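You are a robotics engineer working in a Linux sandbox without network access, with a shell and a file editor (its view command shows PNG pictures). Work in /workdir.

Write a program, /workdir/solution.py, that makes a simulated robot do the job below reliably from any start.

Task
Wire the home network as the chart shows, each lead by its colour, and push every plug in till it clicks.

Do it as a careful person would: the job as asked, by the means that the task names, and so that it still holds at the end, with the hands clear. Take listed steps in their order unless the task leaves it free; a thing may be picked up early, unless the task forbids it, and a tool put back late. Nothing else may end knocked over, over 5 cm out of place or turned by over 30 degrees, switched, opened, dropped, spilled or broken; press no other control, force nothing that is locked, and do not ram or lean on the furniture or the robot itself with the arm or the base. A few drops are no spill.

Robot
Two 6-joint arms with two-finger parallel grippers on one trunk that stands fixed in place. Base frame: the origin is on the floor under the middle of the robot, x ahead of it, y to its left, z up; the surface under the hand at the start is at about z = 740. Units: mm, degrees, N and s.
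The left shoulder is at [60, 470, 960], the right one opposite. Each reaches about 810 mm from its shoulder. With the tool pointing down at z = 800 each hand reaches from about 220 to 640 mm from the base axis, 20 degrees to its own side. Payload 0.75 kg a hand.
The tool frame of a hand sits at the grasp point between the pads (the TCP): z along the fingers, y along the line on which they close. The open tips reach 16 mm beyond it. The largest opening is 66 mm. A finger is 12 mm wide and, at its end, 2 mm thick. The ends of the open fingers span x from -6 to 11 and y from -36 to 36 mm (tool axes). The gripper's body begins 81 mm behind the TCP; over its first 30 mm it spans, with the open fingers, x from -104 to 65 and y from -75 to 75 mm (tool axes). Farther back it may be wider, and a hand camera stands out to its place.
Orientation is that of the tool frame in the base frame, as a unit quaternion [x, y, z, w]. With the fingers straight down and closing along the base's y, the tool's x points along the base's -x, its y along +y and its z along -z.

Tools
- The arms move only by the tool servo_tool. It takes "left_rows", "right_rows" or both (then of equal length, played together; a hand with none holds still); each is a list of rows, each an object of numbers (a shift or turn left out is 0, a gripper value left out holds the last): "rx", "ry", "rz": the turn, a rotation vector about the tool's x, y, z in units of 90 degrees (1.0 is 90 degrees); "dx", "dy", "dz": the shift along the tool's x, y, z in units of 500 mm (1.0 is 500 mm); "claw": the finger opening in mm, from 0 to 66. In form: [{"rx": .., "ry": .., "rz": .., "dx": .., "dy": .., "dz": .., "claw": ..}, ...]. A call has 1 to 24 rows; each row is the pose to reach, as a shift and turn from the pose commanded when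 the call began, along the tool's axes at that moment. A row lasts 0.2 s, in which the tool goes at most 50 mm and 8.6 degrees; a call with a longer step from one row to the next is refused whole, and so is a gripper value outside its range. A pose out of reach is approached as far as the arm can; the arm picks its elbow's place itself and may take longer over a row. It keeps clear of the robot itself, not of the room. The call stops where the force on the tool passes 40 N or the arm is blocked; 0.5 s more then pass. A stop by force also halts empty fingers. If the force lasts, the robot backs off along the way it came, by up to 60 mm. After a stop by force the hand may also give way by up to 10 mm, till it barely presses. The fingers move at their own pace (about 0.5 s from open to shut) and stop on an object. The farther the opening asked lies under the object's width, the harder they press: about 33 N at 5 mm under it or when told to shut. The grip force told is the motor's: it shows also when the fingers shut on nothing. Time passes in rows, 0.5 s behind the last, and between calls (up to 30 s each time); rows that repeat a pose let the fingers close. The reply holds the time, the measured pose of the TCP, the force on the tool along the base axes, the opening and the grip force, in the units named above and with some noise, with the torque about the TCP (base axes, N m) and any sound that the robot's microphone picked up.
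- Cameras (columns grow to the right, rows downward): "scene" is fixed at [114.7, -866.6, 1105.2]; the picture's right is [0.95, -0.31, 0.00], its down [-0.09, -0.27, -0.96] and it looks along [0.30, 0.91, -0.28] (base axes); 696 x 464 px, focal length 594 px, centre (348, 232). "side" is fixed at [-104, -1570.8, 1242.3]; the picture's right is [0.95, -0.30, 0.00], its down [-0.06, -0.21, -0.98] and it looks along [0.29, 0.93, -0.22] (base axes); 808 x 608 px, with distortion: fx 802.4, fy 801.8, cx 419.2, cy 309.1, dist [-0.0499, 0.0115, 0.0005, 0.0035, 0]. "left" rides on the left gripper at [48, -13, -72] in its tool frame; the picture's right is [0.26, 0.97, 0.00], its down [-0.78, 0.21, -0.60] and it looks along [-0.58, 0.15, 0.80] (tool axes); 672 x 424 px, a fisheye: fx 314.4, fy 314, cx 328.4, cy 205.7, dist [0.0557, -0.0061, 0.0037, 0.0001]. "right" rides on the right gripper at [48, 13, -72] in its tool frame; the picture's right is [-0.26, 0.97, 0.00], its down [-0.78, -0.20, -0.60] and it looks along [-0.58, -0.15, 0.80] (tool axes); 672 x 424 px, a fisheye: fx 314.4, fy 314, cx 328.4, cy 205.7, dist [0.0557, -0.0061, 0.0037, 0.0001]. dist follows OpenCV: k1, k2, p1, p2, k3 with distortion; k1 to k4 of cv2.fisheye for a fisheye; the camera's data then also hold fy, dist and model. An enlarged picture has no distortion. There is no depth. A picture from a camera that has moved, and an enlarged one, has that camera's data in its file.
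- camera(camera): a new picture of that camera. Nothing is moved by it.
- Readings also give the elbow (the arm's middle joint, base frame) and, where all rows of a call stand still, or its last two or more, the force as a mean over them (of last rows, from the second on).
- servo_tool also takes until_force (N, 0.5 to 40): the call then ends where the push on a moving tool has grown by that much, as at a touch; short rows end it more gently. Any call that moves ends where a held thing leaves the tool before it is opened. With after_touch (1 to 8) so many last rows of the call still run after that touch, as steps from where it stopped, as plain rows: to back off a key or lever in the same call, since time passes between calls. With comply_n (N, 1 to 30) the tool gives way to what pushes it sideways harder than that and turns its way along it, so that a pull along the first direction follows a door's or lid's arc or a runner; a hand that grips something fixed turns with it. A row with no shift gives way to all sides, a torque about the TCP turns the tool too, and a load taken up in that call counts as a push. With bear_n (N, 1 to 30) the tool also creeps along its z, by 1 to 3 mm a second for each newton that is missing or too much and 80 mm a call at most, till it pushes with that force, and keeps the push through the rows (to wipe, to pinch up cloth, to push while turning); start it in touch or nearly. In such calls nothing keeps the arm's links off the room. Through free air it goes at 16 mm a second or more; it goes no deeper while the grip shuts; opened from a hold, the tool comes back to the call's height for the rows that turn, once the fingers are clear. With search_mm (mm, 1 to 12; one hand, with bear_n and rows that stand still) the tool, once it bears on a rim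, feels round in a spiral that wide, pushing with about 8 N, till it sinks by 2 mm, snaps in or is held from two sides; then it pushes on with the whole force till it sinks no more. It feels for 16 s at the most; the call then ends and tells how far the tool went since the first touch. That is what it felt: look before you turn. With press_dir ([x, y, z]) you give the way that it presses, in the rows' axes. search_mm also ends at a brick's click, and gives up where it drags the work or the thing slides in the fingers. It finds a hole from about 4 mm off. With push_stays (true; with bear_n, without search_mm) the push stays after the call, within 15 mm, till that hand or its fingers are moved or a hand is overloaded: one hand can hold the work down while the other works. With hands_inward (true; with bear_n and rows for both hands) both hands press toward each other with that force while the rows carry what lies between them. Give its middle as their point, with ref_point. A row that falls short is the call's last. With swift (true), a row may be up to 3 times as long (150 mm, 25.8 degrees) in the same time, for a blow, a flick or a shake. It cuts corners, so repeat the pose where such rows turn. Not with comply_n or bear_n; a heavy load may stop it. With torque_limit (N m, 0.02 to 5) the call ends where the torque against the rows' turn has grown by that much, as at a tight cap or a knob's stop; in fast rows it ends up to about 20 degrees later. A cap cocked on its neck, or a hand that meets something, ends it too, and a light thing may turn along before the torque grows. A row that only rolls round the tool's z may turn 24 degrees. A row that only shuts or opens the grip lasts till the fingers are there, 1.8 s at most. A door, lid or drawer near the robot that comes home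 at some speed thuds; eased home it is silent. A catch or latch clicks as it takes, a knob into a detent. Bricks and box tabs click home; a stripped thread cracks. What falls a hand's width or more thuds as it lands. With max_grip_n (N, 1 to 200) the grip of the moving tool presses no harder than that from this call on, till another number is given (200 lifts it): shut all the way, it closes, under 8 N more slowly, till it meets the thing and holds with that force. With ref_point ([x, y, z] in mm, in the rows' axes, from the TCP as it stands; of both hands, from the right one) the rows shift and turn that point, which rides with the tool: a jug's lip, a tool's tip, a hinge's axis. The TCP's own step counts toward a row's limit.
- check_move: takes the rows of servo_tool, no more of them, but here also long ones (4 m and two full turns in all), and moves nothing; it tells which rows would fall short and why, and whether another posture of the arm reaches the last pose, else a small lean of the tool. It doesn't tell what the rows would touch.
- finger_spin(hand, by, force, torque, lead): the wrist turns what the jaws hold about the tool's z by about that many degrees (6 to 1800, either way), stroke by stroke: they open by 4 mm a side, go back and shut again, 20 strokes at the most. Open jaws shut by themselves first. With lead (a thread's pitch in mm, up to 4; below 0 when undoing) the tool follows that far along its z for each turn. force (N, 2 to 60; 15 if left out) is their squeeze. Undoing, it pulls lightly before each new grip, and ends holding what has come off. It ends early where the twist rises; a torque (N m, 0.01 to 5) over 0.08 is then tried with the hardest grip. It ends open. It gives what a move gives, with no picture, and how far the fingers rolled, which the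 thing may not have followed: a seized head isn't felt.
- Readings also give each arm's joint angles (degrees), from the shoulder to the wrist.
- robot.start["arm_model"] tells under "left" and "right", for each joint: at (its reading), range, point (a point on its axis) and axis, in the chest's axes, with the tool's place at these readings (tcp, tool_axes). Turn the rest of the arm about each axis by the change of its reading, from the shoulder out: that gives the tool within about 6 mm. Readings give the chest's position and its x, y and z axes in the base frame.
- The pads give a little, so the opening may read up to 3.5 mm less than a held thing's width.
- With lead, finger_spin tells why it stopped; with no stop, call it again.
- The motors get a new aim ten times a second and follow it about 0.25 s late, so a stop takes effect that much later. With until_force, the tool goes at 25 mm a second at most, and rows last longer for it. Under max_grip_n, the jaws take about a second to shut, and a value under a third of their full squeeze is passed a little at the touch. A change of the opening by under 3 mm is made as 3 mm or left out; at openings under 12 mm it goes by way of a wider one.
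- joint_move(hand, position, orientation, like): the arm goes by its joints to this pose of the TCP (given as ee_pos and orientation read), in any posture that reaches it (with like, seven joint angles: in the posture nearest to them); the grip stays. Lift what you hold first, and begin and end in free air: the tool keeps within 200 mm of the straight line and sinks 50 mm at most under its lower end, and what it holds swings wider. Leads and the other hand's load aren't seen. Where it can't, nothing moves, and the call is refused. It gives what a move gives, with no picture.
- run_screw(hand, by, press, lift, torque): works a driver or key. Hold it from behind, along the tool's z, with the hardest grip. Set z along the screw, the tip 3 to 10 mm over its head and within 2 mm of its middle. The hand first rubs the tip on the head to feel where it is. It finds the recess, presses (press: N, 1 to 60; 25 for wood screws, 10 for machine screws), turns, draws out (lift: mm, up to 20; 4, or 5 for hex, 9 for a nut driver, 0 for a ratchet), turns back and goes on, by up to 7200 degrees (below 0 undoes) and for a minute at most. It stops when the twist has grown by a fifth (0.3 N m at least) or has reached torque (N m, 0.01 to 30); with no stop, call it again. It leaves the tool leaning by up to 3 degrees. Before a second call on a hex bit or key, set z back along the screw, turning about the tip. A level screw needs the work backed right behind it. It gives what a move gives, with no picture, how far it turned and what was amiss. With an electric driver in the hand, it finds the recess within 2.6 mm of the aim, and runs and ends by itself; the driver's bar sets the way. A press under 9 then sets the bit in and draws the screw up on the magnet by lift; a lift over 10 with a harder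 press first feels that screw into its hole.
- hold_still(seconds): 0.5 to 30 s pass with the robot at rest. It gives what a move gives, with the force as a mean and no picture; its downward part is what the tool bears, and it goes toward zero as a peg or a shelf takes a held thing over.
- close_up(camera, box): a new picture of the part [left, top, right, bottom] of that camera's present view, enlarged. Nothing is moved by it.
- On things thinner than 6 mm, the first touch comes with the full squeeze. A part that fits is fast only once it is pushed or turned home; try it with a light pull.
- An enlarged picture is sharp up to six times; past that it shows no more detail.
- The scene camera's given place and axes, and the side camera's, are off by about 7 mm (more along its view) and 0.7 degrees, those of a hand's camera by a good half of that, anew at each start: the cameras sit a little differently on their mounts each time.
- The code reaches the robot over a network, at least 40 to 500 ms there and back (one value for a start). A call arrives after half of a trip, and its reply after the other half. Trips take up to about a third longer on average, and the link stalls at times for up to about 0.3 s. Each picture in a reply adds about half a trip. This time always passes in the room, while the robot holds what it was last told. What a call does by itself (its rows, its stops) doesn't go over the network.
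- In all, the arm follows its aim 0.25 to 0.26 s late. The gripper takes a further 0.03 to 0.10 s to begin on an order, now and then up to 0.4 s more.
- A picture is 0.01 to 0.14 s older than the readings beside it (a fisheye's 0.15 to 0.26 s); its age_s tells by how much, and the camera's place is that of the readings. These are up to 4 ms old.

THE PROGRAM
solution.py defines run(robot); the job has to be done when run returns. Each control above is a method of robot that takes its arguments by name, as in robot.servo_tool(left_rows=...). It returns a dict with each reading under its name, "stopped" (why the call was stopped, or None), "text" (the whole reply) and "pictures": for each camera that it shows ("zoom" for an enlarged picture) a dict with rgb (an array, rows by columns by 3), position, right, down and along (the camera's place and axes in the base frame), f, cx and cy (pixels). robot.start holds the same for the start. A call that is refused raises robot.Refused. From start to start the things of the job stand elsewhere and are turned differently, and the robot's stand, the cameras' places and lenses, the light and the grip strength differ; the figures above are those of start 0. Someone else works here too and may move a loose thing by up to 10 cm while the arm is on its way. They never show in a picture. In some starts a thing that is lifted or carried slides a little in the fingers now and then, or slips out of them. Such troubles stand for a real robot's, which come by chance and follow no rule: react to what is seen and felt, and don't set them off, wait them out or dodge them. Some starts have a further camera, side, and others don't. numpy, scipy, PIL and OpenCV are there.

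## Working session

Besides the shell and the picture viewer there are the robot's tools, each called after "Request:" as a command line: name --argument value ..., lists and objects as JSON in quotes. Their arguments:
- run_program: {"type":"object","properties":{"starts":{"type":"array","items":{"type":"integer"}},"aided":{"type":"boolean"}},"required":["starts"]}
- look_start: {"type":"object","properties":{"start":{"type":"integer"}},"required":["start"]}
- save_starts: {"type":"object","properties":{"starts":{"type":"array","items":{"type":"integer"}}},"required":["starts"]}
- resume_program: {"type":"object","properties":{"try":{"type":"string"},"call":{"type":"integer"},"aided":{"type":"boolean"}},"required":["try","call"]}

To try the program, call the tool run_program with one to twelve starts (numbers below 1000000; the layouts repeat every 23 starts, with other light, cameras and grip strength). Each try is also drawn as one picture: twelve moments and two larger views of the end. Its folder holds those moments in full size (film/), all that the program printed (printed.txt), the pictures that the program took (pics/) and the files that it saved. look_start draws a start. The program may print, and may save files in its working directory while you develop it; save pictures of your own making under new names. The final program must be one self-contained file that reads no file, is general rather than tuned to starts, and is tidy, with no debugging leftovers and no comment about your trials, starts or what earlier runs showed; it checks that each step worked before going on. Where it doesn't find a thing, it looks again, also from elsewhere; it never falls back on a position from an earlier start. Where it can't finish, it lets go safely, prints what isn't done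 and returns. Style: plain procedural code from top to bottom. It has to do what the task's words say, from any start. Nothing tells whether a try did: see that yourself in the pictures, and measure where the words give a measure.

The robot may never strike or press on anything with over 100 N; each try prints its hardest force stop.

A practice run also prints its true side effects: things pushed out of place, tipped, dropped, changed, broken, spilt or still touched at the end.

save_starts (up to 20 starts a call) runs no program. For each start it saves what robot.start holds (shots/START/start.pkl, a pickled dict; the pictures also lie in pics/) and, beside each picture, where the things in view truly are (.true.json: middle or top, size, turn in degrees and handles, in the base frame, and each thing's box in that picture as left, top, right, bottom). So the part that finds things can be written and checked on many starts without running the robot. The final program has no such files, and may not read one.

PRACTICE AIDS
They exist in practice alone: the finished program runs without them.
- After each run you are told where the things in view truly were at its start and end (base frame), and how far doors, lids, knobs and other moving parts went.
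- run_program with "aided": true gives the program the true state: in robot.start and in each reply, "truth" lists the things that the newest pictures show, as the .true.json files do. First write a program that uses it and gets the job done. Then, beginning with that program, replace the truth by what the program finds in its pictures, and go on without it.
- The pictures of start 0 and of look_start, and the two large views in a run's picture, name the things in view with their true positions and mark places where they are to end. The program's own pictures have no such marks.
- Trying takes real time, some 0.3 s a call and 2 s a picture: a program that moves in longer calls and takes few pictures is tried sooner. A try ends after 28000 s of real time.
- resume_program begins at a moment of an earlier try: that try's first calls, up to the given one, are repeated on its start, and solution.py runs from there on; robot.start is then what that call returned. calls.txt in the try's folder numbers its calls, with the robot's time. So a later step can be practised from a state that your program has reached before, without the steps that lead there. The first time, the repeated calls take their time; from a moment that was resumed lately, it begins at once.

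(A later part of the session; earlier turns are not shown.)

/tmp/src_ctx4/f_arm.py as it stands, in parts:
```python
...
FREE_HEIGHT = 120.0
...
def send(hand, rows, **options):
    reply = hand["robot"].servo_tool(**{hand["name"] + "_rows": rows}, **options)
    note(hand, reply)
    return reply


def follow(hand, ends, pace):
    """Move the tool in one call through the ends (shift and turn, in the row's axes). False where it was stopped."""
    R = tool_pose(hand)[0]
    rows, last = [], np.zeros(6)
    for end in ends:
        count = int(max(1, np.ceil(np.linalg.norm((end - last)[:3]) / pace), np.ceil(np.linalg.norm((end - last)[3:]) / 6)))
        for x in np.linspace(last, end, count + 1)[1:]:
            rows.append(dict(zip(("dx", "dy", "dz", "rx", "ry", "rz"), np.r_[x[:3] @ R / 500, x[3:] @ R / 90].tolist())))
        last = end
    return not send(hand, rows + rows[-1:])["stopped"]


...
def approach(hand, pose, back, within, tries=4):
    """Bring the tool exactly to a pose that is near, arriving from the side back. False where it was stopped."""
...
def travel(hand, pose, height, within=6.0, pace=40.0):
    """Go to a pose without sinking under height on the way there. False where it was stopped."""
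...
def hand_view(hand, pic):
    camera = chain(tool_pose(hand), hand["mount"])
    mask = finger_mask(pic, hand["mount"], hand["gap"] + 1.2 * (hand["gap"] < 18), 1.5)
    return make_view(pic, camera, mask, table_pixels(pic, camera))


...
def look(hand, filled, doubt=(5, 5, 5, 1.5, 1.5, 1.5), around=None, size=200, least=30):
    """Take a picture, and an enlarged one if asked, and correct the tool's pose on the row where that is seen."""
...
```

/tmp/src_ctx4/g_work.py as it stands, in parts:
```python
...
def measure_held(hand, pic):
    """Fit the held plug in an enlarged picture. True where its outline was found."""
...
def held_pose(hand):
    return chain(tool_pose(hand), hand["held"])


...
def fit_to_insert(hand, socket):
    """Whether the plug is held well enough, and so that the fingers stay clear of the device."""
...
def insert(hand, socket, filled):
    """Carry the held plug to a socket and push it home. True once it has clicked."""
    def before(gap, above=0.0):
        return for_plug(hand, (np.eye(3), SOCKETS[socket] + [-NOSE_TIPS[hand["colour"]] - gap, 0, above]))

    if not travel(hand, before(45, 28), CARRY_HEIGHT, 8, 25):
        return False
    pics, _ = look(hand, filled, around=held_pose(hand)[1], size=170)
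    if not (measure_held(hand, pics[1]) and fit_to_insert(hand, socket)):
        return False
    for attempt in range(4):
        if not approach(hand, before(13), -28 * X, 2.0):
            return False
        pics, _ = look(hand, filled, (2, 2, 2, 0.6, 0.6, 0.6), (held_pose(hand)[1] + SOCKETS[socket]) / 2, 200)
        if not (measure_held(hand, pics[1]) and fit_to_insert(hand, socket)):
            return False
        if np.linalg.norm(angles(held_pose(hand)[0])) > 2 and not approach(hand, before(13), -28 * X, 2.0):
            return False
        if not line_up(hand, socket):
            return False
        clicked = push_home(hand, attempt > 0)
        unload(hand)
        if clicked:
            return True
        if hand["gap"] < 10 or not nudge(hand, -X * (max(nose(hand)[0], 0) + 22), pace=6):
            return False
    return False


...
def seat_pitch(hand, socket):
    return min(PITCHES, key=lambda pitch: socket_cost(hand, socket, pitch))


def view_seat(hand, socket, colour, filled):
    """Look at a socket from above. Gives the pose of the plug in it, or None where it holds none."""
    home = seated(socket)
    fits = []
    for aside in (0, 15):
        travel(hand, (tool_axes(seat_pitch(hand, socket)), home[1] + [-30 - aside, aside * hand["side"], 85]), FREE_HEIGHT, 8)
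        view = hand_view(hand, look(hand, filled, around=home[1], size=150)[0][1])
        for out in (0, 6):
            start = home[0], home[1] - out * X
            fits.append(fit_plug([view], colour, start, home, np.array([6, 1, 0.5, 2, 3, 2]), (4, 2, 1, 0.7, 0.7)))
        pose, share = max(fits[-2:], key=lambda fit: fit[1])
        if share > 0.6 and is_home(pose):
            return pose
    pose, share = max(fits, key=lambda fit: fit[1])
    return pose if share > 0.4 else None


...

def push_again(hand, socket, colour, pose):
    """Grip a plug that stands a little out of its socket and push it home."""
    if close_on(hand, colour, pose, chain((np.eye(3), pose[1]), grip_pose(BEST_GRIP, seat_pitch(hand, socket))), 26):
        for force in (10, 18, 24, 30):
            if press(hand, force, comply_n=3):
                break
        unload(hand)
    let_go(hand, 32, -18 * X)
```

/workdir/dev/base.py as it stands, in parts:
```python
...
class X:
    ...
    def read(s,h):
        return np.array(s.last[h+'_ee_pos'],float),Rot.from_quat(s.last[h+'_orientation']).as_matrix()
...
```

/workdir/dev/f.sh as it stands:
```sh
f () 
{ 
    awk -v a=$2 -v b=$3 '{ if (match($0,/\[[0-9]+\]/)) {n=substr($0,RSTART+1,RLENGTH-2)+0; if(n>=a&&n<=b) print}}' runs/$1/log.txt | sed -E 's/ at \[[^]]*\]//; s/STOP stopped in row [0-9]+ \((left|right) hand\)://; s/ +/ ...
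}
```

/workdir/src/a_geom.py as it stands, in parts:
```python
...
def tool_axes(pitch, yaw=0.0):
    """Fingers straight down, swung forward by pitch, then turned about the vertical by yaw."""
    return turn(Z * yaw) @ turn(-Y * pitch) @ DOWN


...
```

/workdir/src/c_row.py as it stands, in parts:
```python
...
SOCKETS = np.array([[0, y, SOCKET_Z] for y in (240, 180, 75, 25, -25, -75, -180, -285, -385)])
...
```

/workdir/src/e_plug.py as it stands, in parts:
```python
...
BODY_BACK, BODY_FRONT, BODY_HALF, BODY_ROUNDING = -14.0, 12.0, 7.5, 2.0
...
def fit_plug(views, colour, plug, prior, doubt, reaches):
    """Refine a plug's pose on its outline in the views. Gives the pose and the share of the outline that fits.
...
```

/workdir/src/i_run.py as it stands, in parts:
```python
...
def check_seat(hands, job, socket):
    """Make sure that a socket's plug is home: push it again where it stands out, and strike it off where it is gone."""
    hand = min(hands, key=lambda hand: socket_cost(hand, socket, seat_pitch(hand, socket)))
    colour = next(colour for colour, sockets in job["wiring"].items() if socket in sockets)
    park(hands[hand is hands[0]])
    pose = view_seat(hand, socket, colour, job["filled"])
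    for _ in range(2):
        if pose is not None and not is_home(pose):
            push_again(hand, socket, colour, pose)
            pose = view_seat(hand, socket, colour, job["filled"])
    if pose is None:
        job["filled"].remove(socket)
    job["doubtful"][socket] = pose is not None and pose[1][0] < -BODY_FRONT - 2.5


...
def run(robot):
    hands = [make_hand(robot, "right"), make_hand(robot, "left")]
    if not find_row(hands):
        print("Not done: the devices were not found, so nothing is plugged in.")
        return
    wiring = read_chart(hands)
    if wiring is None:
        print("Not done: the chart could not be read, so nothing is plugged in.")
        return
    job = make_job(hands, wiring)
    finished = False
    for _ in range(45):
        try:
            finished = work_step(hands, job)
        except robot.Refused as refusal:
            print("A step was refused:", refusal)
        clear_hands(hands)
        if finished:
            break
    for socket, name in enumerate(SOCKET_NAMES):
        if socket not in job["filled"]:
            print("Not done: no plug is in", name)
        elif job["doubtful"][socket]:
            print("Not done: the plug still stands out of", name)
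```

View /workdir/viz/a.png

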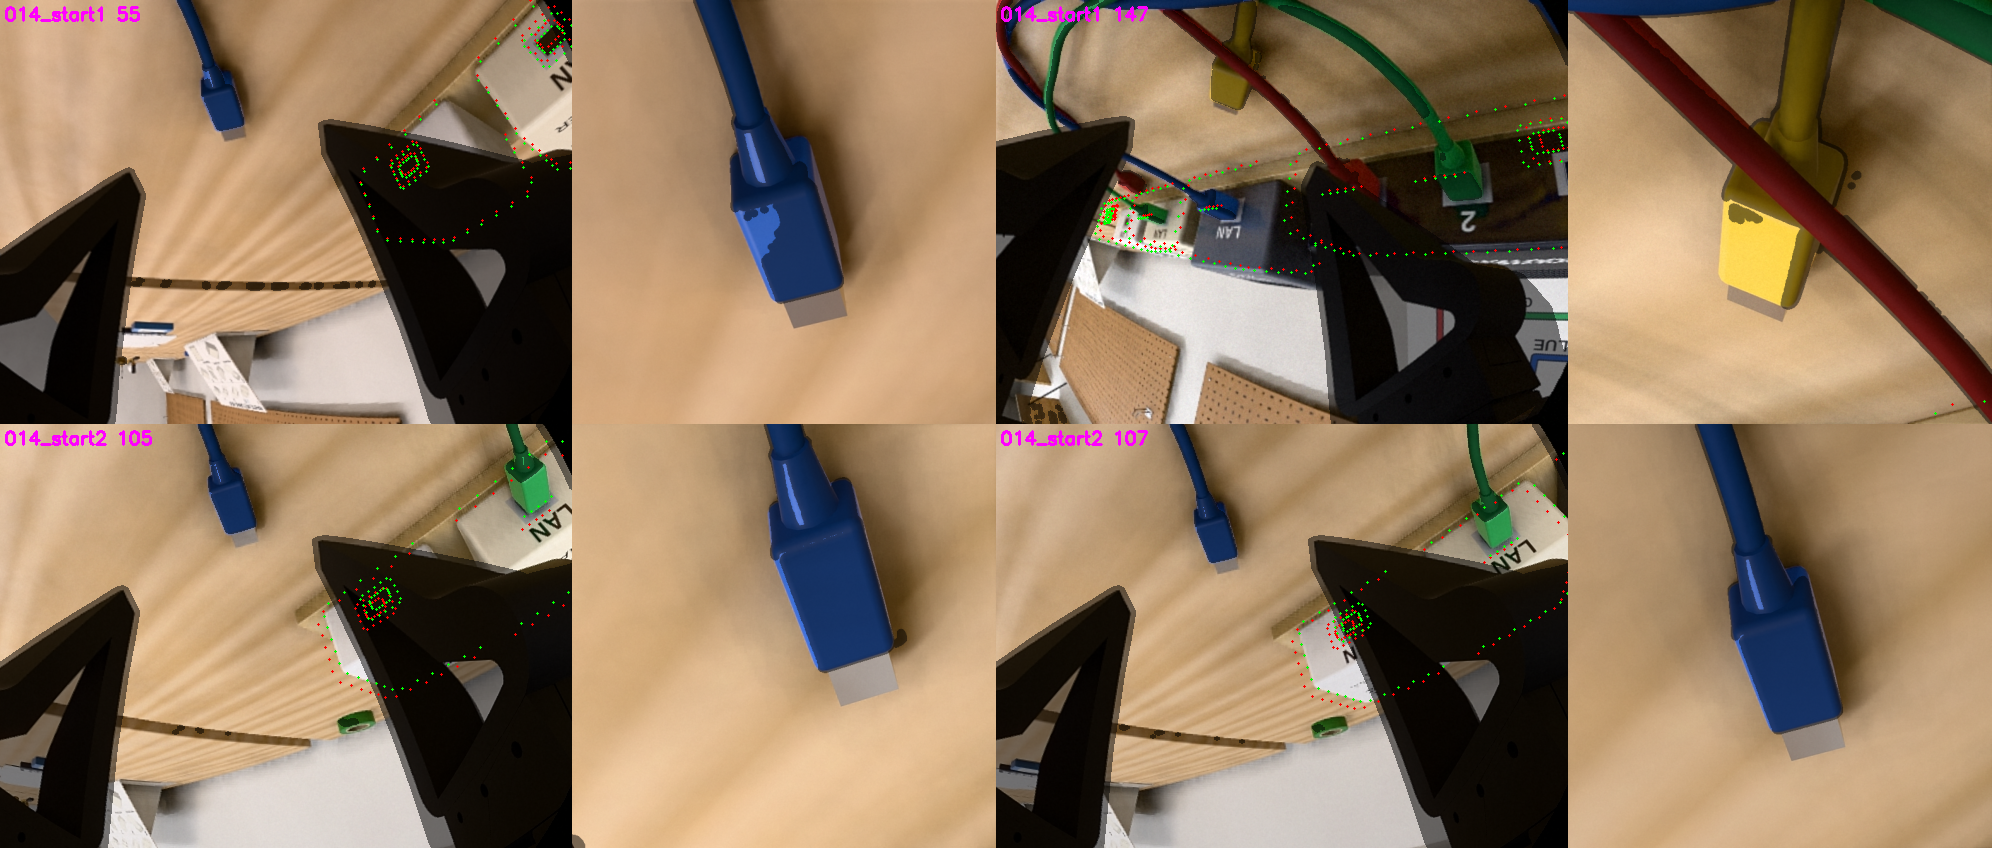

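```bash
cd /workdir && cat runs/014_start1/printed.txt | head; grep -n -i "refus" runs/014_start1/calls.txt | head -3; python3 dev/sum.py 014 | cut -c1-1500
```

```text
A step was refused: the rows must be a list of 1 to 24 entries
Not done: no plug is in router WAN
Not done: no plug is in router 1
Not done: no plug is in backup drive
014_start1: bB(-55,-100)[1.3] yB(-55,120) gA(-105,-80)[0.9] yA(-105,40) gA(-105,-60) gB(-55,0)[1.5] bA! rB! rA! rim UNFIT@392 INS@392 gA! gB! yB(-105,40) yB! bB(-80,20)[0.8] yA![2.9] UNFIT@672 INS@672 rA![2.0] bB![2.2] GRIP@757 wB![1.2] bB![3.4] GRIP@852 yA(-105,40)[5.0] GRIP@880 bB![4.1] rim rim rim UNFIT@976 INS@976 EMPTY@1014 AGAIN4@1025 STOP@1037 bA! GRIP@1083 CLOSE[bA] bB(-105,80)[5.0] GRIP@1156 CLOSE[] bA(-55,-200)[5.8] STOP@1217 GRIP@1217 CLOSE[] bA(-55,-200)[6.2] STOP@1289 GRIP@1289 CLOSE[bA] bB(-80,40)[3.9] GRIP@1358 CLOSE[bA] bB(-80,40)[5.0] GRIP@1427 CLOSE[bA] bB(-80,40)[6.0] GRIP@1495 CLOSE[bA] yA(-105,60)[9.4] CORD@1564 CLOSE[bA] yA(-105,40)[8.8] CORD@1642 AGAIN5@1689 CLOSE[bA] bB(-80,40)[7.1] GRIP@1766 CLOSE[] bA(-55,-200)[8.6] STOP@1836 GRIP@1836 CLOSE[] bA(-55,-180)[10.7] STOP@1895 HOVER@1895 CLOSE[bA] bB![9.9] GRIP@1958 CLOSE[bA] yA(-105,60)[10.8] CORD@2025 CLOSE[bA] bB(-105,40)[8.8] GRIP@2099 CLOSE[bA] yA(-105,60)[12.0] STOP@2172 PUT@2172 CLOSE[bA] yA(-105,60)[10.4] STOP@2253 PUT@2253 CLOSE[bA] yA(-105,40)[10.6] CORD@2326 STOP@2328 PUT@2328 AGAIN5@2378 CLOSE[bA] bB(-105,40)[10.0] GRIP@2459 CLOSE[bA] bB(-105,40)[10.8] GRIP@2528 CLOSE[bA] bB(-80,40)[11.7] GRIP@2597 CLOSE[bA] bB(-105,40)[12.9] GRIP@2669 CLOSE[bA] yA(-105,60)[13.3] STOP@2741 PUT@2741 CLOSE[bA] yA![9.3] | calls 2818 cpu 802
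014_start2: bB(-105,-140) gB(-55,140) yB! wB![0.8] gA(-155,-80) yA![0.9] gA(-130,-80)[0.6] rB(-105,0) gB![1.1] UNFIT@341 INS@341 gA! bA(-55,-220) rB(-105,0) bB(-155,-60)[1.0] rA(-55,-140) rB! rim rim rA! bA(-55,-240)[0.9] gB(-130,-80)[3.2] bA![1.1] gB(-80,-20)[3.9] bB(-155,0)[5.6] bB![1.1] rim STOP@906 STOP@907 rim rim UNFIT@927 INS@927 bB![1.1] STOP@977 gB(-55,-40)[5.8] gB![3.6] rim rim | calls 1120 cpu 191
014_start7: wB! gB(-55,120) yB! gA(-130,-100)[0.9] yA! bB(-55,0) bA! bB! gB! gA! rA(-55,-120)[1.8] rB![2.5] rim rA![0.6] AGAIN5@622 AGAIN5@648 AGAIN6@680 AGAIN6@706 | calls 738 cpu 104
```

```bash
cd /workdir && python3 - <<'EOF'
def sub(f,a,b):
    s=open(f).read(); assert a in s,(f,a); open(f,'w').write(s.replace(a,b))
sub('src/f_arm.py','    return not send(hand, rows + rows[-1:])["stopped"]','    return len(rows) < 24 and not send(hand, rows + rows[-1:])["stopped"]')
sub('src/g_work.py','''        if not approach(hand, before(13), -28 * X, 2.0):
            return False
        pics, _ = look(hand, filled, (2, 2, 2, 0.6, 0.6, 0.6), (held_pose(hand)[1] + SOCKETS[socket]) / 2, 200)
        if not (measure_held(hand, pics[1]) and fit_to_insert(hand, socket)):
            return False
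''','''        if not approach(hand, before(13 + 7 * (attempt % 2) * (not located)), -28 * X, 2.0):
            return False
        pics, located = look(hand, filled, (2, 2, 2, 0.6, 0.6, 0.6), (held_pose(hand)[1] + SOCKETS[socket]) / 2, 200)
        if not (measure_held(hand, pics[1]) and fit_to_insert(hand, socket)):
            return False
        if attempt == 0 and not located:
            continue
''')
sub('src/g_work.py','    pics, _ = look(hand, filled, around=held_pose(hand)[1], size=170)','    pics, located = look(hand, filled, around=held_pose(hand)[1], size=170)')
s=open('src/g_work.py').read()
i=s.index('    fits = []\n    for aside'); j=s.index('def push_again')
s=s[:i]+'''    seen = []
    for back, aside, height in ((30, 0, 85), (45, 15, 85), (60, 30, 120)):
        place = home[1] + [-back, aside * hand["side"], height]
        travel(hand, (tool_axes(seat_pitch(hand, socket)), place), FREE_HEIGHT, 8)
        pics, located = look(hand, filled, around=home[1], size=150)
        view = hand_view(hand, pics[1])
        pose, share = max((fit_plug([view], colour, (home[0], home[1] - out * X), home, np.array([6, 1, 0.5, 2, 3, 2]),
                                    (4, 2, 1, 0.7, 0.7)) for out in (0, 6)), key=lambda fit: fit[1])
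        if located and share > 0.6 and is_home(pose):
            return pose
        if share > 0.4:
            seen.append((located + share, pose))
    return max(seen, key=lambda fit: fit[0], default=(0, None))[1]


def is_home(pose):
    return pose[1][0] > -BODY_FRONT - 2.0


'''+s[j:]
open('src/g_work.py','w').write(s)
sub('src/i_run.py','pose is not None and pose[1][0] < -BODY_FRONT - 2.5','pose is not None and not is_home(pose)')
sub('src/i_run.py','''        if finished:
            break''','''        if finished or sum(job["failures"]) > 11:
            break''')
EOF
./build.sh && tail -28 src/i_run.py
```

```text
        job["failures"][move[0]] += 1
    return False


def run(robot):
    hands = [make_hand(robot, "right"), make_hand(robot, "left")]
    if not find_row(hands):
        print("Not done: the devices were not found, so nothing is plugged in.")
        return
    wiring = read_chart(hands)
    if wiring is None:
        print("Not done: the chart could not be read, so nothing is plugged in.")
        return
    job = make_job(hands, wiring)
    finished = False
    for _ in range(45):
        try:
            finished = work_step(hands, job)
        except robot.Refused as refusal:
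            print("A step was refused:", refusal)
        clear_hands(hands)
        if finished or sum(job["failures"]) > 11:
            break
    for socket, name in enumerate(SOCKET_NAMES):
        if socket not in job["filled"]:
            print("Not done: no plug is in", name)
        elif job["doubtful"][socket]:
            print("Not done: the plug still stands out of", name)
```

Request:
run_program --starts '[1,8,9,19,20,11]' --aided true

```text
start 1: the program ran to its end; ended at 1627 s after 935 calls; force stops 0; side effects: none; picture: runs/016_start1/film.png
truly, at the start (base frame, mm): yellow lead middle [351.0, 83.0, 744.0]; yellow plug middle [475.0, 102.0, 747.0], turned -106.0 degrees; yellow plug middle [442.0, -3.0, 747.0], turned -108.0 degrees; blue lead middle [283.0, -386.0, 743.0]; blue plug middle [379.0, -307.0, 747.0], turned -76.0 degrees; blue plug middle [405.0, -414.0, 747.0], turned -76.0 degrees; green lead middle [288.0, 104.0, 743.0]; green plug middle [399.0, 161.0, 747.0], turned -89.0 degrees; green plug middle [401.0, 51.0, 747.0], turned -90.0 degrees; red lead middle [313.0, -176.0, 743.0]; red plug middle [435.0, -148.0, 747.0], turned -103.0 degrees; red plug middle [410.0, -255.0, 747.0], turned -103.0 degrees; white lead middle [410.0, 309.0, 748.0]; white plug middle [467.0, 251.0, 747.0], turned -90.0 degrees
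truly, at the end (base frame, mm): yellow lead middle [402.0, 111.0, 756.0]; yellow plug middle [513.0, 165.0, 773.0], turned -90.0 degrees; yellow plug middle [513.0, 60.0, 773.0], turned -90.0 degrees; blue lead middle [409.0, -93.0, 756.0]; blue plug middle [513.0, 9.0, 773.0], turned -88.0 degrees; blue plug middle [513.0, -195.0, 773.0], turned -91.0 degrees; green lead middle [418.0, -171.0, 760.0]; green plug middle [512.0, -41.0, 773.0], turned -87.0 degrees; green plug middle [513.0, -300.0, 773.0], turned -90.0 degrees; red lead middle [436.0, -247.0, 758.0]; red plug middle [513.0, -91.0, 773.0], turned -88.0 degrees; red plug middle [513.0, -400.0, 773.0], turned -91.0 degrees; white lead middle [431.0, 281.0, 755.0]; white plug middle [512.0, 225.0, 773.0], turned -90.0 degrees

start 8: the program ran to its end; ended at 3523 s after 1806 calls; force stops 1, the hardest at 40 N; side effects: none; picture: runs/016_start8/film.png
truly, at the start (base frame, mm): yellow lead middle [348.0, 52.0, 744.0]; yellow plug middle [468.0, 91.0, 747.0], turned -99.0 degrees; yellow plug middle [451.0, -18.0, 747.0], turned -97.0 degrees; blue lead middle [328.0, -195.0, 743.0]; blue plug middle [431.0, -123.0, 747.0], turned -81.0 degrees; blue plug middle [448.0, -231.0, 747.0], turned -81.0 degrees; green lead middle [292.0, 157.0, 745.0]; green plug middle [413.0, 182.0, 747.0], turned -104.0 degrees; green plug middle [388.0, 74.0, 748.0], turned -106.0 degrees; red lead middle [342.0, -13.0, 743.0]; red plug middle [455.0, 39.0, 747.0], turned -92.0 degrees; red plug middle [452.0, -71.0, 747.0], turned -92.0 degrees; white lead middle [411.0, 388.0, 748.0]; white plug middle [466.0, 311.0, 747.0], turned -88.0 degrees
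truly, at the end (base frame, mm): yellow lead middle [402.0, 214.0, 756.0]; yellow plug middle [513.0, 265.0, 773.0], turned -91.0 degrees; yellow plug middle [513.0, 160.0, 773.0], turned -90.0 degrees; blue lead middle [387.0, -62.0, 760.0]; blue plug middle [373.0, 19.0, 748.0], turned 170.0 degrees; blue plug middle [472.0, -130.0, 752.0], turned -131.0 degrees; green lead middle [399.0, -151.0, 754.0]; green plug middle [450.0, -91.0, 752.0], turned 178.0 degrees; green plug middle [512.0, -201.0, 773.0], turned -89.0 degrees; red lead middle [434.0, -139.0, 761.0]; red plug middle [513.0, 9.0, 773.0], turned -87.0 degrees; red plug middle [513.0, -299.0, 773.0], turned -92.0 degrees; white lead middle [430.0, 388.0, 755.0]; white plug middle [512.0, 325.0, 773.0], turned -90.0 degrees
Not done: no plug is in router 1
Not done: no plug is in router 2
Not done: no plug is in backup drive

start 9: the program ran to its end; ended at 2507 s after 1593 calls; force stops 2, the hardest at 57 N; side effects: none; picture: runs/016_start9/film.png
truly, at the start (base frame, mm): yellow lead middle [340.0, 96.0, 744.0]; yellow plug middle [458.0, 144.0, 747.0], turned -94.0 degrees; yellow plug middle [447.0, 34.0, 747.0], turned -94.0 degrees; blue lead middle [256.0, -149.0, 744.0]; blue plug middle [383.0, -147.0, 747.0], turned -114.0 degrees; blue plug middle [334.0, -244.0, 747.0], turned -113.0 degrees; green lead middle [311.0, 64.0, 743.0]; green plug middle [433.0, 91.0, 747.0], turned -103.0 degrees; green plug middle [408.0, -16.0, 747.0], turned -103.0 degrees; red lead middle [317.0, -128.0, 743.0]; red plug middle [437.0, -88.0, 747.0], turned -95.0 degrees; red plug middle [421.0, -196.0, 747.0], turned -99.0 degrees; white lead middle [399.0, 360.0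, 748.0]; white plug middle [436.0, 295.0, 747.0], turned -82.0 degrees
truly, at the end (base frame, mm): yellow lead middle [402.0, 163.0, 756.0]; yellow plug middle [513.0, 215.0, 773.0], turned -90.0 degrees; yellow plug middle [513.0, 110.0, 773.0], turned -90.0 degrees; blue lead middle [404.0, -151.0, 766.0]; blue plug middle [513.0, -146.0, 773.0], turned -88.0 degrees; blue plug middle [477.0, -81.0, 753.0], turned -52.0 degrees; green lead middle [420.0, -114.0, 759.0]; green plug middle [513.0, 9.0, 773.0], turned -88.0 degrees; green plug middle [513.0, -249.0, 773.0], turned -92.0 degrees; red lead middle [457.0, -179.0, 772.0]; red plug middle [513.0, -40.0, 772.0], turned -90.0 degrees; red plug middle [513.0, -349.0, 773.0], turned -92.0 degrees; white lead middle [430.0, 339.0, 756.0]; white plug middle [511.0, 275.0, 774.0], turned -89.0 degrees; wiring chart middle [809.0, 133.0, 873.0], turned -86.0 degrees
Not done: no plug is in router 1

start 19: the program ran to its end; ended at 2974 s after 1709 calls; force stops 2, the hardest at 50 N; side effects: none; picture: runs/016_start19/film.png
truly, at the start (base frame, mm): yellow lead middle [346.0, -1.0, 746.0]; yellow plug middle [462.0, 50.0, 747.0], turned -104.0 degrees; yellow plug middle [436.0, -56.0, 747.0], turned -104.0 degrees; blue lead middle [285.0, -370.0, 743.0]; blue plug middle [359.0, -268.0, 747.0], turned -62.0 degrees; blue plug middle [411.0, -365.0, 747.0], turned -62.0 degrees; green lead middle [323.0, 15.0, 744.0]; green plug middle [411.0, 98.0, 747.0], turned -69.0 degrees; green plug middle [451.0, -4.0, 747.0], turned -69.0 degrees; red lead middle [257.0, -116.0, 742.0]; red plug middle [356.0, -41.0, 748.0], turned -79.0 degrees; red plug middle [378.0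, -147.0, 747.0], turned -78.0 degrees; white lead middle [416.0, 356.0, 748.0]; white plug middle [483.0, 301.0, 747.0], turned -86.0 degrees
truly, at the end (base frame, mm): yellow lead middle [404.0, 164.0, 773.0]; yellow plug middle [512.0, 216.0, 772.0], turned -93.0 degrees; yellow plug middle [513.0, 111.0, 773.0], turned -92.0 degrees; blue lead middle [411.0, -31.0, 754.0]; blue plug middle [513.0, 59.0, 773.0], turned -88.0 degrees; blue plug middle [513.0, -144.0, 773.0], turned -92.0 degrees; green lead middle [419.0, -117.0, 760.0]; green plug middle [513.0, 9.0, 773.0], turned -88.0 degrees; green plug middle [513.0, -250.0, 773.0], turned -90.0 degrees; red lead middle [436.0, -195.0, 763.0]; red plug middle [513.0, -41.0, 773.0], turned -88.0 degrees; red plug middle [513.0, -349.0, 773.0], turned -92.0 degrees; white lead middle [429.0, 338.0, 755.0]; white plug middle [511.0, 275.0, 773.0], turned -90.0 degrees

start 20: the program ran to its end; ended at 1610 s after 868 calls; force stops 0; side effects: none; picture: runs/016_start20/film.png
truly, at the start (base frame, mm): yellow lead middle [345.0, 90.0, 743.0]; yellow plug middle [462.0, 127.0, 747.0], turned -99.0 degrees; yellow plug middle [449.0, 17.0, 747.0], turned -99.0 degrees; blue lead middle [320.0, -376.0, 743.0]; blue plug middle [442.0, -350.0, 747.0], turned -104.0 degrees; blue plug middle [416.0, -457.0, 747.0], turned -104.0 degrees; green lead middle [354.0, 83.0, 746.0]; green plug middle [484.0, 66.0, 747.0], turned -123.0 degrees; green plug middle [409.0, -25.0, 748.0], turned -122.0 degrees; red lead middle [344.0, -170.0, 743.0]; red plug middle [431.0, -80.0, 747.0], turned -70.0 degrees; red plug middle [469.0, -183.0, 747.0], turned -70.0 degrees; white lead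 middle [408.0, 296.0, 748.0]; white plug middle [458.0, 222.0, 747.0], turned -88.0 degrees
truly, at the end (base frame, mm): yellow lead middle [401.0, 113.0, 756.0]; yellow plug middle [512.0, 165.0, 773.0], turned -90.0 degrees; yellow plug middle [513.0, 60.0, 773.0], turned -90.0 degrees; blue lead middle [410.0, -94.0, 755.0]; blue plug middle [513.0, 10.0, 773.0], turned -89.0 degrees; blue plug middle [513.0, -195.0, 773.0], turned -91.0 degrees; green lead middle [419.0, -170.0, 760.0]; green plug middle [513.0, -40.0, 773.0], turned -89.0 degrees; green plug middle [513.0, -300.0, 773.0], turned -90.0 degrees; red lead middle [435.0, -246.0, 761.0]; red plug middle [513.0, -91.0, 773.0], turned -88.0 degrees; red plug middle [513.0, -400.0, 773.0], turned -91.0 degrees; white lead middle [430.0, 285.0, 755.0]; white plug middle [511.0, 225.0, 773.0], turned -90.0 degrees

start 11: the program ran to its end; ended at 1757 s after 1009 calls; force stops 2, the hardest at 45 N; side effects: none; picture: runs/016_start11/film.png
truly, at the start (base frame, mm): yellow lead middle [346.0, 72.0, 743.0]; yellow plug middle [434.0, 154.0, 747.0], turned -78.0 degrees; yellow plug middle [477.0, 47.0, 747.0], turned -77.0 degrees; blue lead middle [312.0, -270.0, 743.0]; blue plug middle [398.0, -179.0, 747.0], turned -69.0 degrees; blue plug middle [437.0, -282.0, 747.0], turned -69.0 degrees; green lead middle [322.0, 172.0, 744.0]; green plug middle [444.0, 216.0, 747.0], turned -92.0 degrees; green plug middle [423.0, 101.0, 748.0], turned -98.0 degrees; red lead middle [261.0, 31.0, 744.0]; red plug middle [381.0, 72.0, 748.0], turned -97.0 degrees; red plug middle [364.0, -37.0, 747.0], turned -94.0 degrees; white lead middle [404.0, 448.0, 748.0];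 white plug middle [448.0, 368.0, 747.0], turned -92.0 degrees
truly, at the end (base frame, mm): yellow lead middle [402.0, 262.0, 756.0]; yellow plug middle [514.0, 315.0, 773.0], turned -90.0 degrees; yellow plug middle [513.0, 209.0, 773.0], turned -89.0 degrees; blue lead middle [409.0, 57.0, 757.0]; blue plug middle [512.0, 159.0, 773.0], turned -89.0 degrees; blue plug middle [513.0, -45.0, 773.0], turned -91.0 degrees; green lead middle [429.0, -30.0, 754.0]; green plug middle [513.0, 109.0, 773.0], turned -88.0 degrees; green plug middle [512.0, -149.0, 773.0], turned -92.0 degrees; red lead middle [435.0, -93.0, 766.0]; red plug middle [513.0, 59.0, 773.0], turned -88.0 degrees; red plug middle [513.0, -250.0, 773.0], turned -90.0 degrees; white lead middle [430.0, 437.0, 755.0]; white plug middle [512.0, 375.0, 773.0], turned -90.0 degrees
```

```bash
cd /workdir; python3 dev/sum.py 016 | sed -E 's/\[[0-9.]+\]//g'
```

```text
016_start1: bB(-85,-100) bA! rA! wB! yB(-85,280) yA(-60,200) yA(-110,220) bB(-110,-20) rB! gB(-85,140) bB(-60,0) bB! rim gA(-110,-80) gB(-110,60) gA(-160,-180)<T3.5> gB! yA! yB! gA! | calls 935 cpu 363
016_start11: rA(-60,-340) gA(-85,-160) gB(-60,-40) wB! gA! gB(-85,-160) yB! rB(-85,-220) bA(-85,-380) STOP@385 yA! gB(-110,-100) gB! rim rB! rA(-160,-260) CORD@623 STOP@631 bB(-60,-120) bA! rim bB! rim rA! rim rim rim INS@878 rA! UNFIT@918 INS@918 rA! | calls 1009 cpu 386
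016_start19: bB(-60,-160) gB(-85,200) yB! rB(-135,-120) gA(-60,140) yA! wB! UNFIT@299 INS@299 rB! bA(-85,-240) wB! bA(-60,-360) bB(-160,-100) bA! rA! rim rim UNFIT@661 INS@661 rA(-60,-280) rA! bB(-160,-100) gA(-85,-40) gA(-135,-40) gA(-85,-40) gB(-160,200) CORD@950 STOP@958 gA(-135,-20) gA(-160,20) bB(-160,-100) bB(-160,-120) bB(-160,-140) gA(-110,-60) bB(-85,-20)<T6.5> bB! gA(-160,20)<T3.0> gB(-60,280) gB(-85,120) gA(-110,-80) gB! gA! STOP@1520 INS@1520 gA! rim rim rim INS@1615 gA! | calls 1709 cpu 627
016_start20: wB! rim bB(-60,-220) yB! rB! bA(-60,-280) gB(-85,280) gA(-85,120) gA(-110,-20) yA! gB(-160,40) bB(-60,20) bB(-60,-20) gA(-160,-260) bB(-85,20) rA! bA! gB! gA! bB! rim | calls 868 cpu 379
016_start8: wB! gB(-85,60) yA(-85,-260) rB! rim bA(-160,-280) yA(-60,-300) CLOSE[] gA(-160,20) yA(-85,-120) yB! yA! UNFIT@482 INS@482 bB(-60,-220) rA! bB(-135,-100) STOP@611 PUT@611 bB(-135,-100) bB(-160,-120) gA(-160,-100) bA(-110,-400) gB! rim yA! gA(-160,-80) gA! bB(-160,-260) bA(-135,-340) bA(-160,-320) bA(-160,-300) bB(-160,-40) bA! rim rim rim UNFIT@1295 INS@1295 bB(-85,20)<T7.0> GRIP@1325 bA(-160,-260) bB(-160,-40) STOP@1398 PUT@1398 EMPTY@1434 bA! rim rim rim rim INS@1505 bA! rim rim rim rim INS@1601 gB(-135,-120) gB(-160,-180) GRIP@1674 bB(-110,0) GRIP@1709 gB(-160,-180) GRIP@1736 bB(-110,0) GRIP@1771 bB(-110,0) GRIP@1804 | calls 1806 cpu 730
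016_start9: yB! wB! rB! yA! rim bB(-60,-120) rA(-60,-240) bB(-160,20) rA! gA(-60,-220) gB! rim rim rim gA(-160,-160) bA(-160,-320) STOP@625 STOP@635 gA! bB(-160,-40) bA! bB(-160,0) bB(-135,0) bB(-160,0) STOP@956 PUT@956 bB(-160,0) bB(-160,0) bB(-160,0) bB(-160,0) CLOSE[] bB(-160,0)<T6.5> CORD@1241 bB(-110,0) CORD@1285 bB(-110,0)<T6.5> GRIP@1320 bB(-110,0) GRIP@1351 bB(-110,0)<T6.5> GRIP@1379 bB(-110,0)<T6.5> CORD@1418 bB(-110,0) CORD@1463 STOP@1465 PUT@1465 bB(-110,0) HOVER@1495 bB(-110,0) HOVER@1517 bB(-110,0) HOVER@1538 bB(-110,0) CORD@1576 STOP@1578 PUT@1578 | calls 1593 cpu 573
```

```bash
cd /workdir && grep -E "\] plan|plug (bB|bA)|> put_down|> pick_up|STOP" runs/016_start9/log.txt | awk '{ if (match($0,/\[[0-9]+\]/)) {n=substr($0,RSTART+1,RLENGTH-2)+0; if(n>=330&&n<=1250) print}}' | sed -E 's/ +/ /g; s/TRUE.*//' | cut -c1-170
```

```text
[333] plug bB blue@[ -55.4 -124.6 7.6] h-8 1.14 0.96 
[333] plug bA blue@[-187.6 -280.7 7.6] h-48 1.21 1.0 
[333] plan bB(-160,20) rA! gA(-60,-240) gB![1.4] gA! bA! bB! | over y/g,b/r
 [333] > pick_up right blue@[ -55.4 -124.6 7.6] h-8 20 False [1,0,5,2]
 [347] > put_down right <[-160. 20. 7.5] [ 0. 0. 36.1]> 80.00
[375] plug bB blue@[-186.8 -279.1 7.6] h-51 1.2 0.98 
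[375] plug bA blue@[-189.3 -299.4 7.5] h-50 1.21 1.0 
[375] plan rA! gB(-85,0)[1.5] gA! gB! bB(-135,-20) bA! bB! | over y/g,b/g
 [375] > pick_up right red@[ -60.7 -266.2 7.4] h-21 20 False [1,0,5,2]
[431] plug bB blue@[-186.9 -277.6 7.6] h-51 1.18 1.0 
[431] plug bA blue@[-177.6 -301.1 7.6] h-51 1.19 1.0 
[431] plan gA(-60,-220) gB![1.5] gA! bB(-135,-20) bA! bB! | over y/g,b/g
 [431] > pick_up right green@[-117.2 -51.1 7.5] h-12 20 False [1,0,5,2,8]
 [447] > put_down right <[ -60. -220. 7.5] [ 0. 0. -31.1]> 80.00
[481] plug bB blue@[-186.4 -280.8 7.6] h-50 1.2 1.0 
[481] plug bA blue@[-192.5 -299.6 7.5] h-50 1.19 1.0 
[481] plan gB![1.6] gA! bB(-135,-20) bA! bB! | over b/g,g/r
 [481] > pick_up left green@[-83.1 53.1 7.5] h35 40 False [1,0,5,2,8]
 [539] . l d [0. 0. 0.] at [-17.2 -23.3 45.5] nose [ 10.3 -22.9 31.8] [ 1.2 2.8 -0. ] F [-0.9 1.6 1.5] gap 13.8 {'bear_n': 10, 'search_mm': 3} STOP stopped in row 6 (left
[566] plug bB blue@[-186.1 -279.3 7.6] h-39 1.19 1.0 
[566] plug bA blue@[-186.5 -299.9 7.5] h-39 1.2 1.0 
[566] plan gA(-160,-160) gA! bB(-135,-20) bA! bB! | over b/g,g/r
 [566] > pick_up right green@[ -61.5 -212.9 7.4] h-25 20 False [1,0,5,2,8,4]
 [581] > put_down right <[-160. -160. 7.5] [ 0. 0. -14.8]> 80.00
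[613] plug bB blue@[-125.3 -91.2 7.7] h-10 1.18 0.94 
[613] plug bA blue@[-186.1 -281.3 7.6] h-39 1.19 1.0 
[613] plan bA(-160,-320) bA(-60,-160) bB! gA! bA! | over b/g
 [613] > pick_up right blue@[-186.1 -281.3 7.6] h-39 20 False [1,0,5,2,8,4]
 [625] . r d [0. 0. 0.] at [-190.4 -275. 21.4] F [-2.5 -0.4 4.6] gap 13.8 STOP stopped in row 1 (right hand): the force on the tool passed its limit at 40 N (the readings
 [627] > put_down right <[-160. -320. 7.5] [ 0. 0. -21.3]> 80.00
 [635] . r d [0. 0. 0.] at [-161.9 -323.8 21.4] nose [-138.4 -333.5 9. ] [ -1.2 0. -21.6] F [ 0.8 0. -0.4] gap 23.4 STOP stopped in row 1 (right hand): the force on the t
[673] plug bB blue@[-122.6 -97.6 7.5] h16 1.11 0.98 
[673] plug bA blue@[-165.3 -339. 7.6] h-32 1.19 0.98 
[673] plan gA! bA! bB(-135,0)[2.5] bB! | over b/g
 [673] > pick_up right green@[-149.1 -179.4 7.5] h-42 25 False [1,0,5,2,8,4]
[720] plug bB blue@[-158. -325.3 7.5] h-36 1.09 1.0 
[720] plug bA blue@[-154.3 -352.4 7.6] h-38 1.18 0.98 
[720] plan bB(-160,-40)[2.8] bA! bB! | over b/g,g/r
 [720] > pick_up right blue@[-158. -325.3 7.5] h-36 20 False [1,0,5,2,8,4,7]
 [735] > put_down right <[-160. -40. 7.5] [ 0. 0. 38.3]> 80.00
[781] plug bB blue@[-148.9 -37.3 7.6] h46 1.15 0.98 
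[781] plug bA blue@[-130.3 -155.7 7.5] h-30 1.03 1.0 
[781] plan bA! bB(-135,0) bB! | over b/g,g/r
 [781] > pick_up right blue@[-130.3 -155.7 7.5] h-30 25 False [1,0,5,2,8,4,7]
[845] plug bB blue@[-130.1 -120.7 7.5] h113 1.0 0.95 
[845] plan bB(-160,0)[2.9] bB! | over b/g,b/r,g/r
 [845] > pick_up right blue@[-130.1 -120.7 7.5] h113 20 False [1,0,5,2,8,4,7,6]
 [867] > put_down right <[-160. 0. 7.5] [ 0. 0. 21.6]> 80.00
[895] plug bB blue@[-127.8 -64. 7.6] h93 1.07 0.89 
[895] plan bB(-135,0)[3.9] bB! | over b/g,g/r
 [895] > pick_up right blue@[-127.8 -64. 7.6] h93 25 False [1,0,5,2,8,4,7,6]
 [915] > put_down right <[-135. 0. 7.5] [ 0. 0. 18.5]> 80.00
[941] plug bB blue@[ -97.9 -128.2 7.6] h77 1.06 0.81 
[941] plan bB(-160,0)[3.6] bB! | over b/g,b/r
 [941] > pick_up right blue@[ -97.9 -128.2 7.6] h77 20 False [1,0,5,2,8,4,7,6]
 [954] > put_down right <[-160. 0. 7.5] [ 0. 0. 21.6]> 80.00
 [956] . r d [ 54.1 145.5 -13.5] at [ -98.6 -116.4 54.7] nose [ -71.5 -105.9 35.9] [-6.7 4.3 24.5] F [ 2.8 0.1 -1.2] gap 3.5 STOP stopped in row 9 (right hand): the arm w
 [956] > put_down right <[ -97.9 -113.2 7.5] [ 0. 0. 76.7]> 54.69
[982] plug bB blue@[-80. -89.3 7.6] h79 0.65 0.94 
[982] plan bB(-160,0)[8.0] bB! | over b/g,b/r
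 [982] > pick_up right blue@[-80. -89.3 7.6] h79 20 False [1,0,5,2,8,4,7,6]
 [997] > put_down right <[-160. 0. 7.5] [ 0. 0. 21.6]> 80.00
[1023] plug bB blue@[ -30. -152.3 7.5] h29 1.03 0.98 
[1023] plan bB(-160,0)[3.5] bB! | over b/g,b/r
 [1023] > pick_up right blue@[ -30. -152.3 7.5] h29 20 False [1,0,5,2,8,4,7,6]
 [1045] > put_down right <[-160. 0. 7.5] [ 0. 0. 21.6]> 80.00
[1070] plug bB blue@[ -47.4 -142. 7.5] h39 1.03 1.0 
[1070] plan bB(-160,0)[3.6] bB! | over b/g,b/r
 [1070] > pick_up right blue@[ -47.4 -142. 7.5] h39 20 False [1,0,5,2,8,4,7,6]
 [1090] > put_down right <[-160. 0. 7.5] [ 0. 0. 21.6]> 80.00
[1147] plug bB blue@[ -43.3 -142.2 7.5] h32 1.04 0.98 
[1147] plan bB(-160,0)[3.9] bB! | over b/g,b/r
 [1147] > pick_up right blue@[ -43.3 -142.2 7.5] h32 20 False [1,0,5,2,8,4,7,6]
 [1160] > put_down right <[-160. 0. 7.5] [ 0. 0. 21.6]> 80.00
[1228] plug bB blue@[ -85. -119. 7.6] h62 0.81 0.74 
[1228] plan bB(-160,0)<T6.5>[9.1] bB! | over b/g,g/r,r/b
 [1228] > pick_up right blue@[ -85. -119. 7.6] h62 20 False [1,0,5,2,8,4,7,6]
 [1241] > put_down right <[ -85. -119. 7.5] [ 0. 0. 62.1]> 40.94
```

View /workdir/runs/016_start9/film.png

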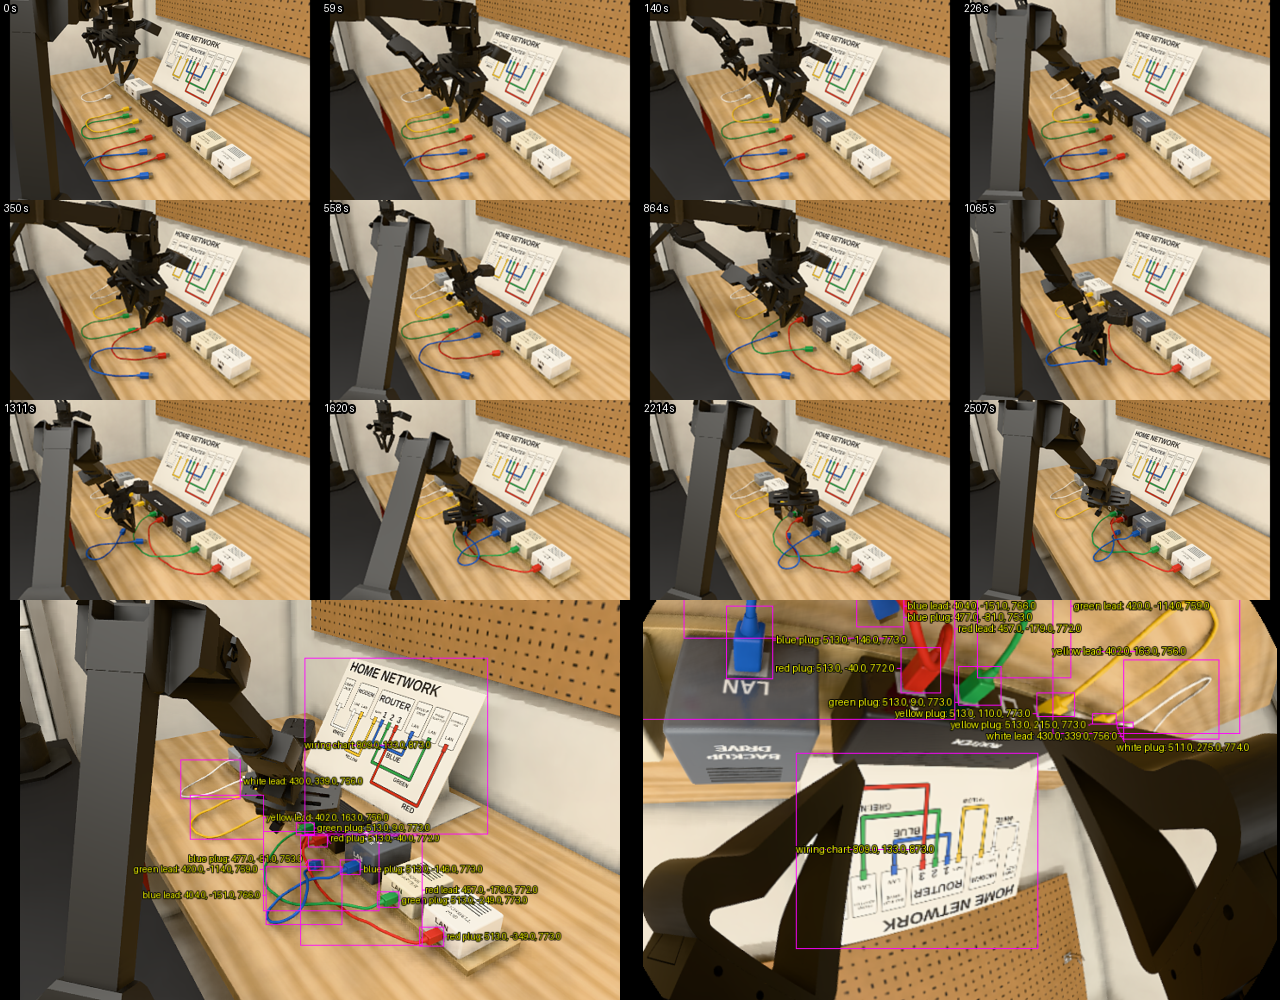

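```bash
cd /workdir && source dev/f.sh; f 016_start9 333 376 210 | grep -v "^ *\[[0-9]*\] \. . d.*gap 6[56]" | head -60
```

```text
[333] stock False filled [1, 0, 5, 2] missing 
[333] plug bB blue@[ -55.4 -124.6 7.6] h-8 1.14 0.96 TRUE [ -55. -125. 8.] h-10.0 t90
[333] plug bA blue@[-187.6 -280.7 7.6] h-48 1.21 1.0 TRUE [-187. -280. 7.] h-48.0 t90
[333] plug gB green@[-92.5 56.1 7.5] h-11 1.12 1.0 TRUE [-92. 56. 7.] h-13.0 t90
[333] plug gA green@[-117.3 -50. 7.5] h-13 1.16 1.0 TRUE [-117. -51. 7.] h-13.0 t90
[333] plug rA red@[ -53. -243.7 7.5] h-20 1.11 0.98 TRUE [ -54. -244. 7.] h-21.0 t90
[333] plan bB(-160,20) rA! gA(-60,-240) gB![1.4] gA! bA! bB! | over y/g,b/r
 [333] > pick_up right blue@[ -55.4 -124.6 7.6] h-8 20 False [1,0,5,2]
 [338] look pic 97 right True (125, 0.98) [-526.8 -41.1 -741.7] [ 2.8 2.7 -2.7]
 [338] < hover_over blue@[ -55.5 -125.1 7.6] h-10
 [338] grip [0.00,[-3.0, 1.5, 30.0]]
 [339] . r d [0. 0. 0.] F [0. 0.6 0.2] gap 29.8 
 [340] . r d [ 15.9 2. -29.7] F [-2.2 -2.9 1.2] gap 29.8 
 [341] . r d [3.5 2.2 2. ] F [-1.8 -2.5 1.6] gap 29.8 
 [343] . r d [ -1.2 -0.4 -21.3] F [-1.4 -0.5 1.1] gap 29.8 
 [344] . r d [-0. -0. -3.4] F [-0.6 -0.6 1.8] gap 29.8 
 [345] . r d [0. 0. 0.] F [-1.4 0. 3.6] gap 13.8 
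 [345] < close_on True
 [346] . r d [ 0.7 0.7 36. ] nose [ -35.8 -132. 23.9] [-1.3 1.5 -9.3] F [ 1.6 2.4 -1.4] gap 13.8 
 [346] < pick_up True
 [347] held True <[ -59.4 -128.2 24.5] [-1.4 1.4 -9. ]> TRUE [ -59. -128. 25.] h-9.0 t89
 [347] < carries_cord False
 [347] > put_down right <[-160. 20. 7.5] [ 0. 0. 36.1]> 80.00
 [348] . r d [ 0. 0.3 43.6] nose [ -38.3 -132.4 66.4] [-1.7 1.4 -9.1] F [ 0.7 0.7 -1.9] gap 13.8 
 [349] . r d [-173.6 35. -1.1] nose [-144.1 32.1 75. ] [ 0.3 -1.6 35.9] F [-2.5 -4.7 0.5] gap 13.8 
 [350] . r d [ 2.6 1.6 -40.9] nose [-140.2 31.7 32.4] [ 0. 0.3 36.5] F [-2.3 -4.4 1.1] gap 13.8 
 [351] . r d [ -0.6 2.5 -24. ] nose [-138.9 33. 8.9] [-0. 0.4 36. ] F [-1.1 -4.1 0.6] gap 13.8 
 [352] . r d [-1.8 1.1 -0.6] nose [-138.8 33.5 8.3] [ 0.1 0.3 35.8] F [-1.4 -2.5 0.5] gap 13.8 
 [353] . r d [0. 0. 0.] nose [-139.5 34.8 8.6] [ 0.1 0.1 35.8] F [-1.5 -4.4 1.5] gap 27.8 
 [354] . r d [ 0.8 1.5 60. ] F [ 1.5 2.2 -2.7] gap 27.8 
 [354] < put_down True
[354] < move_plug True
[355] . r d [ 0. -0.1 58.7] F [-0.7 0.6 -1.6] gap 27.8 
[356] . r d [-221.7 -270.1 202.1] F [2. 1.6 0.8] gap 27.8 
[357] . r d [ -9.3 -5.1 -22.6] F [2.4 2. 0.8] gap 27.8 
 [359] look pic 101 right False (43, 0.46) [-526.8 -41.1 -741.7] [ 2.8 2.7 -2.7]
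 [361] look pic 102 right True (103, 0.75) [-528.8 -33.3 -737.6] [ 4.2 2.3 -1.8]
 [363] look pic 103 right True (110, 0.9) [-531.1 -35.5 -739.6] [ 3.2 3.3 -1.3]
 [366] look pic 104 left False (55, 0.86) [-526.6 -27.8 -738.8] [-1.5 4. 1.4]
 [368] look pic 105 left True (64, 0.94) [-527.4 -31.3 -736.9] [-2.6 3.7 1.2]
 [370] look pic 106 left True (93, 1.0) [-526.9 -27.9 -738.5] [-1.5 4. 1.3]
 [371] > view_seat right 5 red [1,0,5,2]
 [374] look pic 107 right True (250, 0.88) [-525.9 -44.1 -744.3] [ 2.6 3. -2.5]
 [374] < view_seat <[-12.6 -74.9 32.9] [-0.1 0.3 -0.1]>
[375] stock False filled [1, 0, 5, 2] missing 
[375] plug bB blue@[-186.8 -279.1 7.6] h-51 1.2 0.98 TRUE [-187. -280. 7.] h-51.0 t90
[375] plug bA blue@[-189.3 -299.4 7.5] h-50 1.21 1.0 TRUE [-187. -280. 7.] h-51.0 t90
[375] plug gB green@[-92.5 56.2 7.4] h-11 1.13 1.0 TRUE [-92. 56. 7.] h-13.0 t90
[375] plug gA green@[-117.4 -51.2 7.5] h-12 1.16 1.0 TRUE [-117. -51. 7.] h-13.0 t90
[375] plug rA red@[ -60.7 -266.2 7.4] h-21 1.15 1.0 TRUE [ -53. -244. 7.] h-21.0 t90
[375] plan rA! gB(-85,0)[1.5] gA! gB! bB(-135,-20) bA! bB! | over y/g,b/g
 [375] > pick_up right red@[ -60.7 -266.2 7.4] h-21 20 False [1,0,5,2]
```

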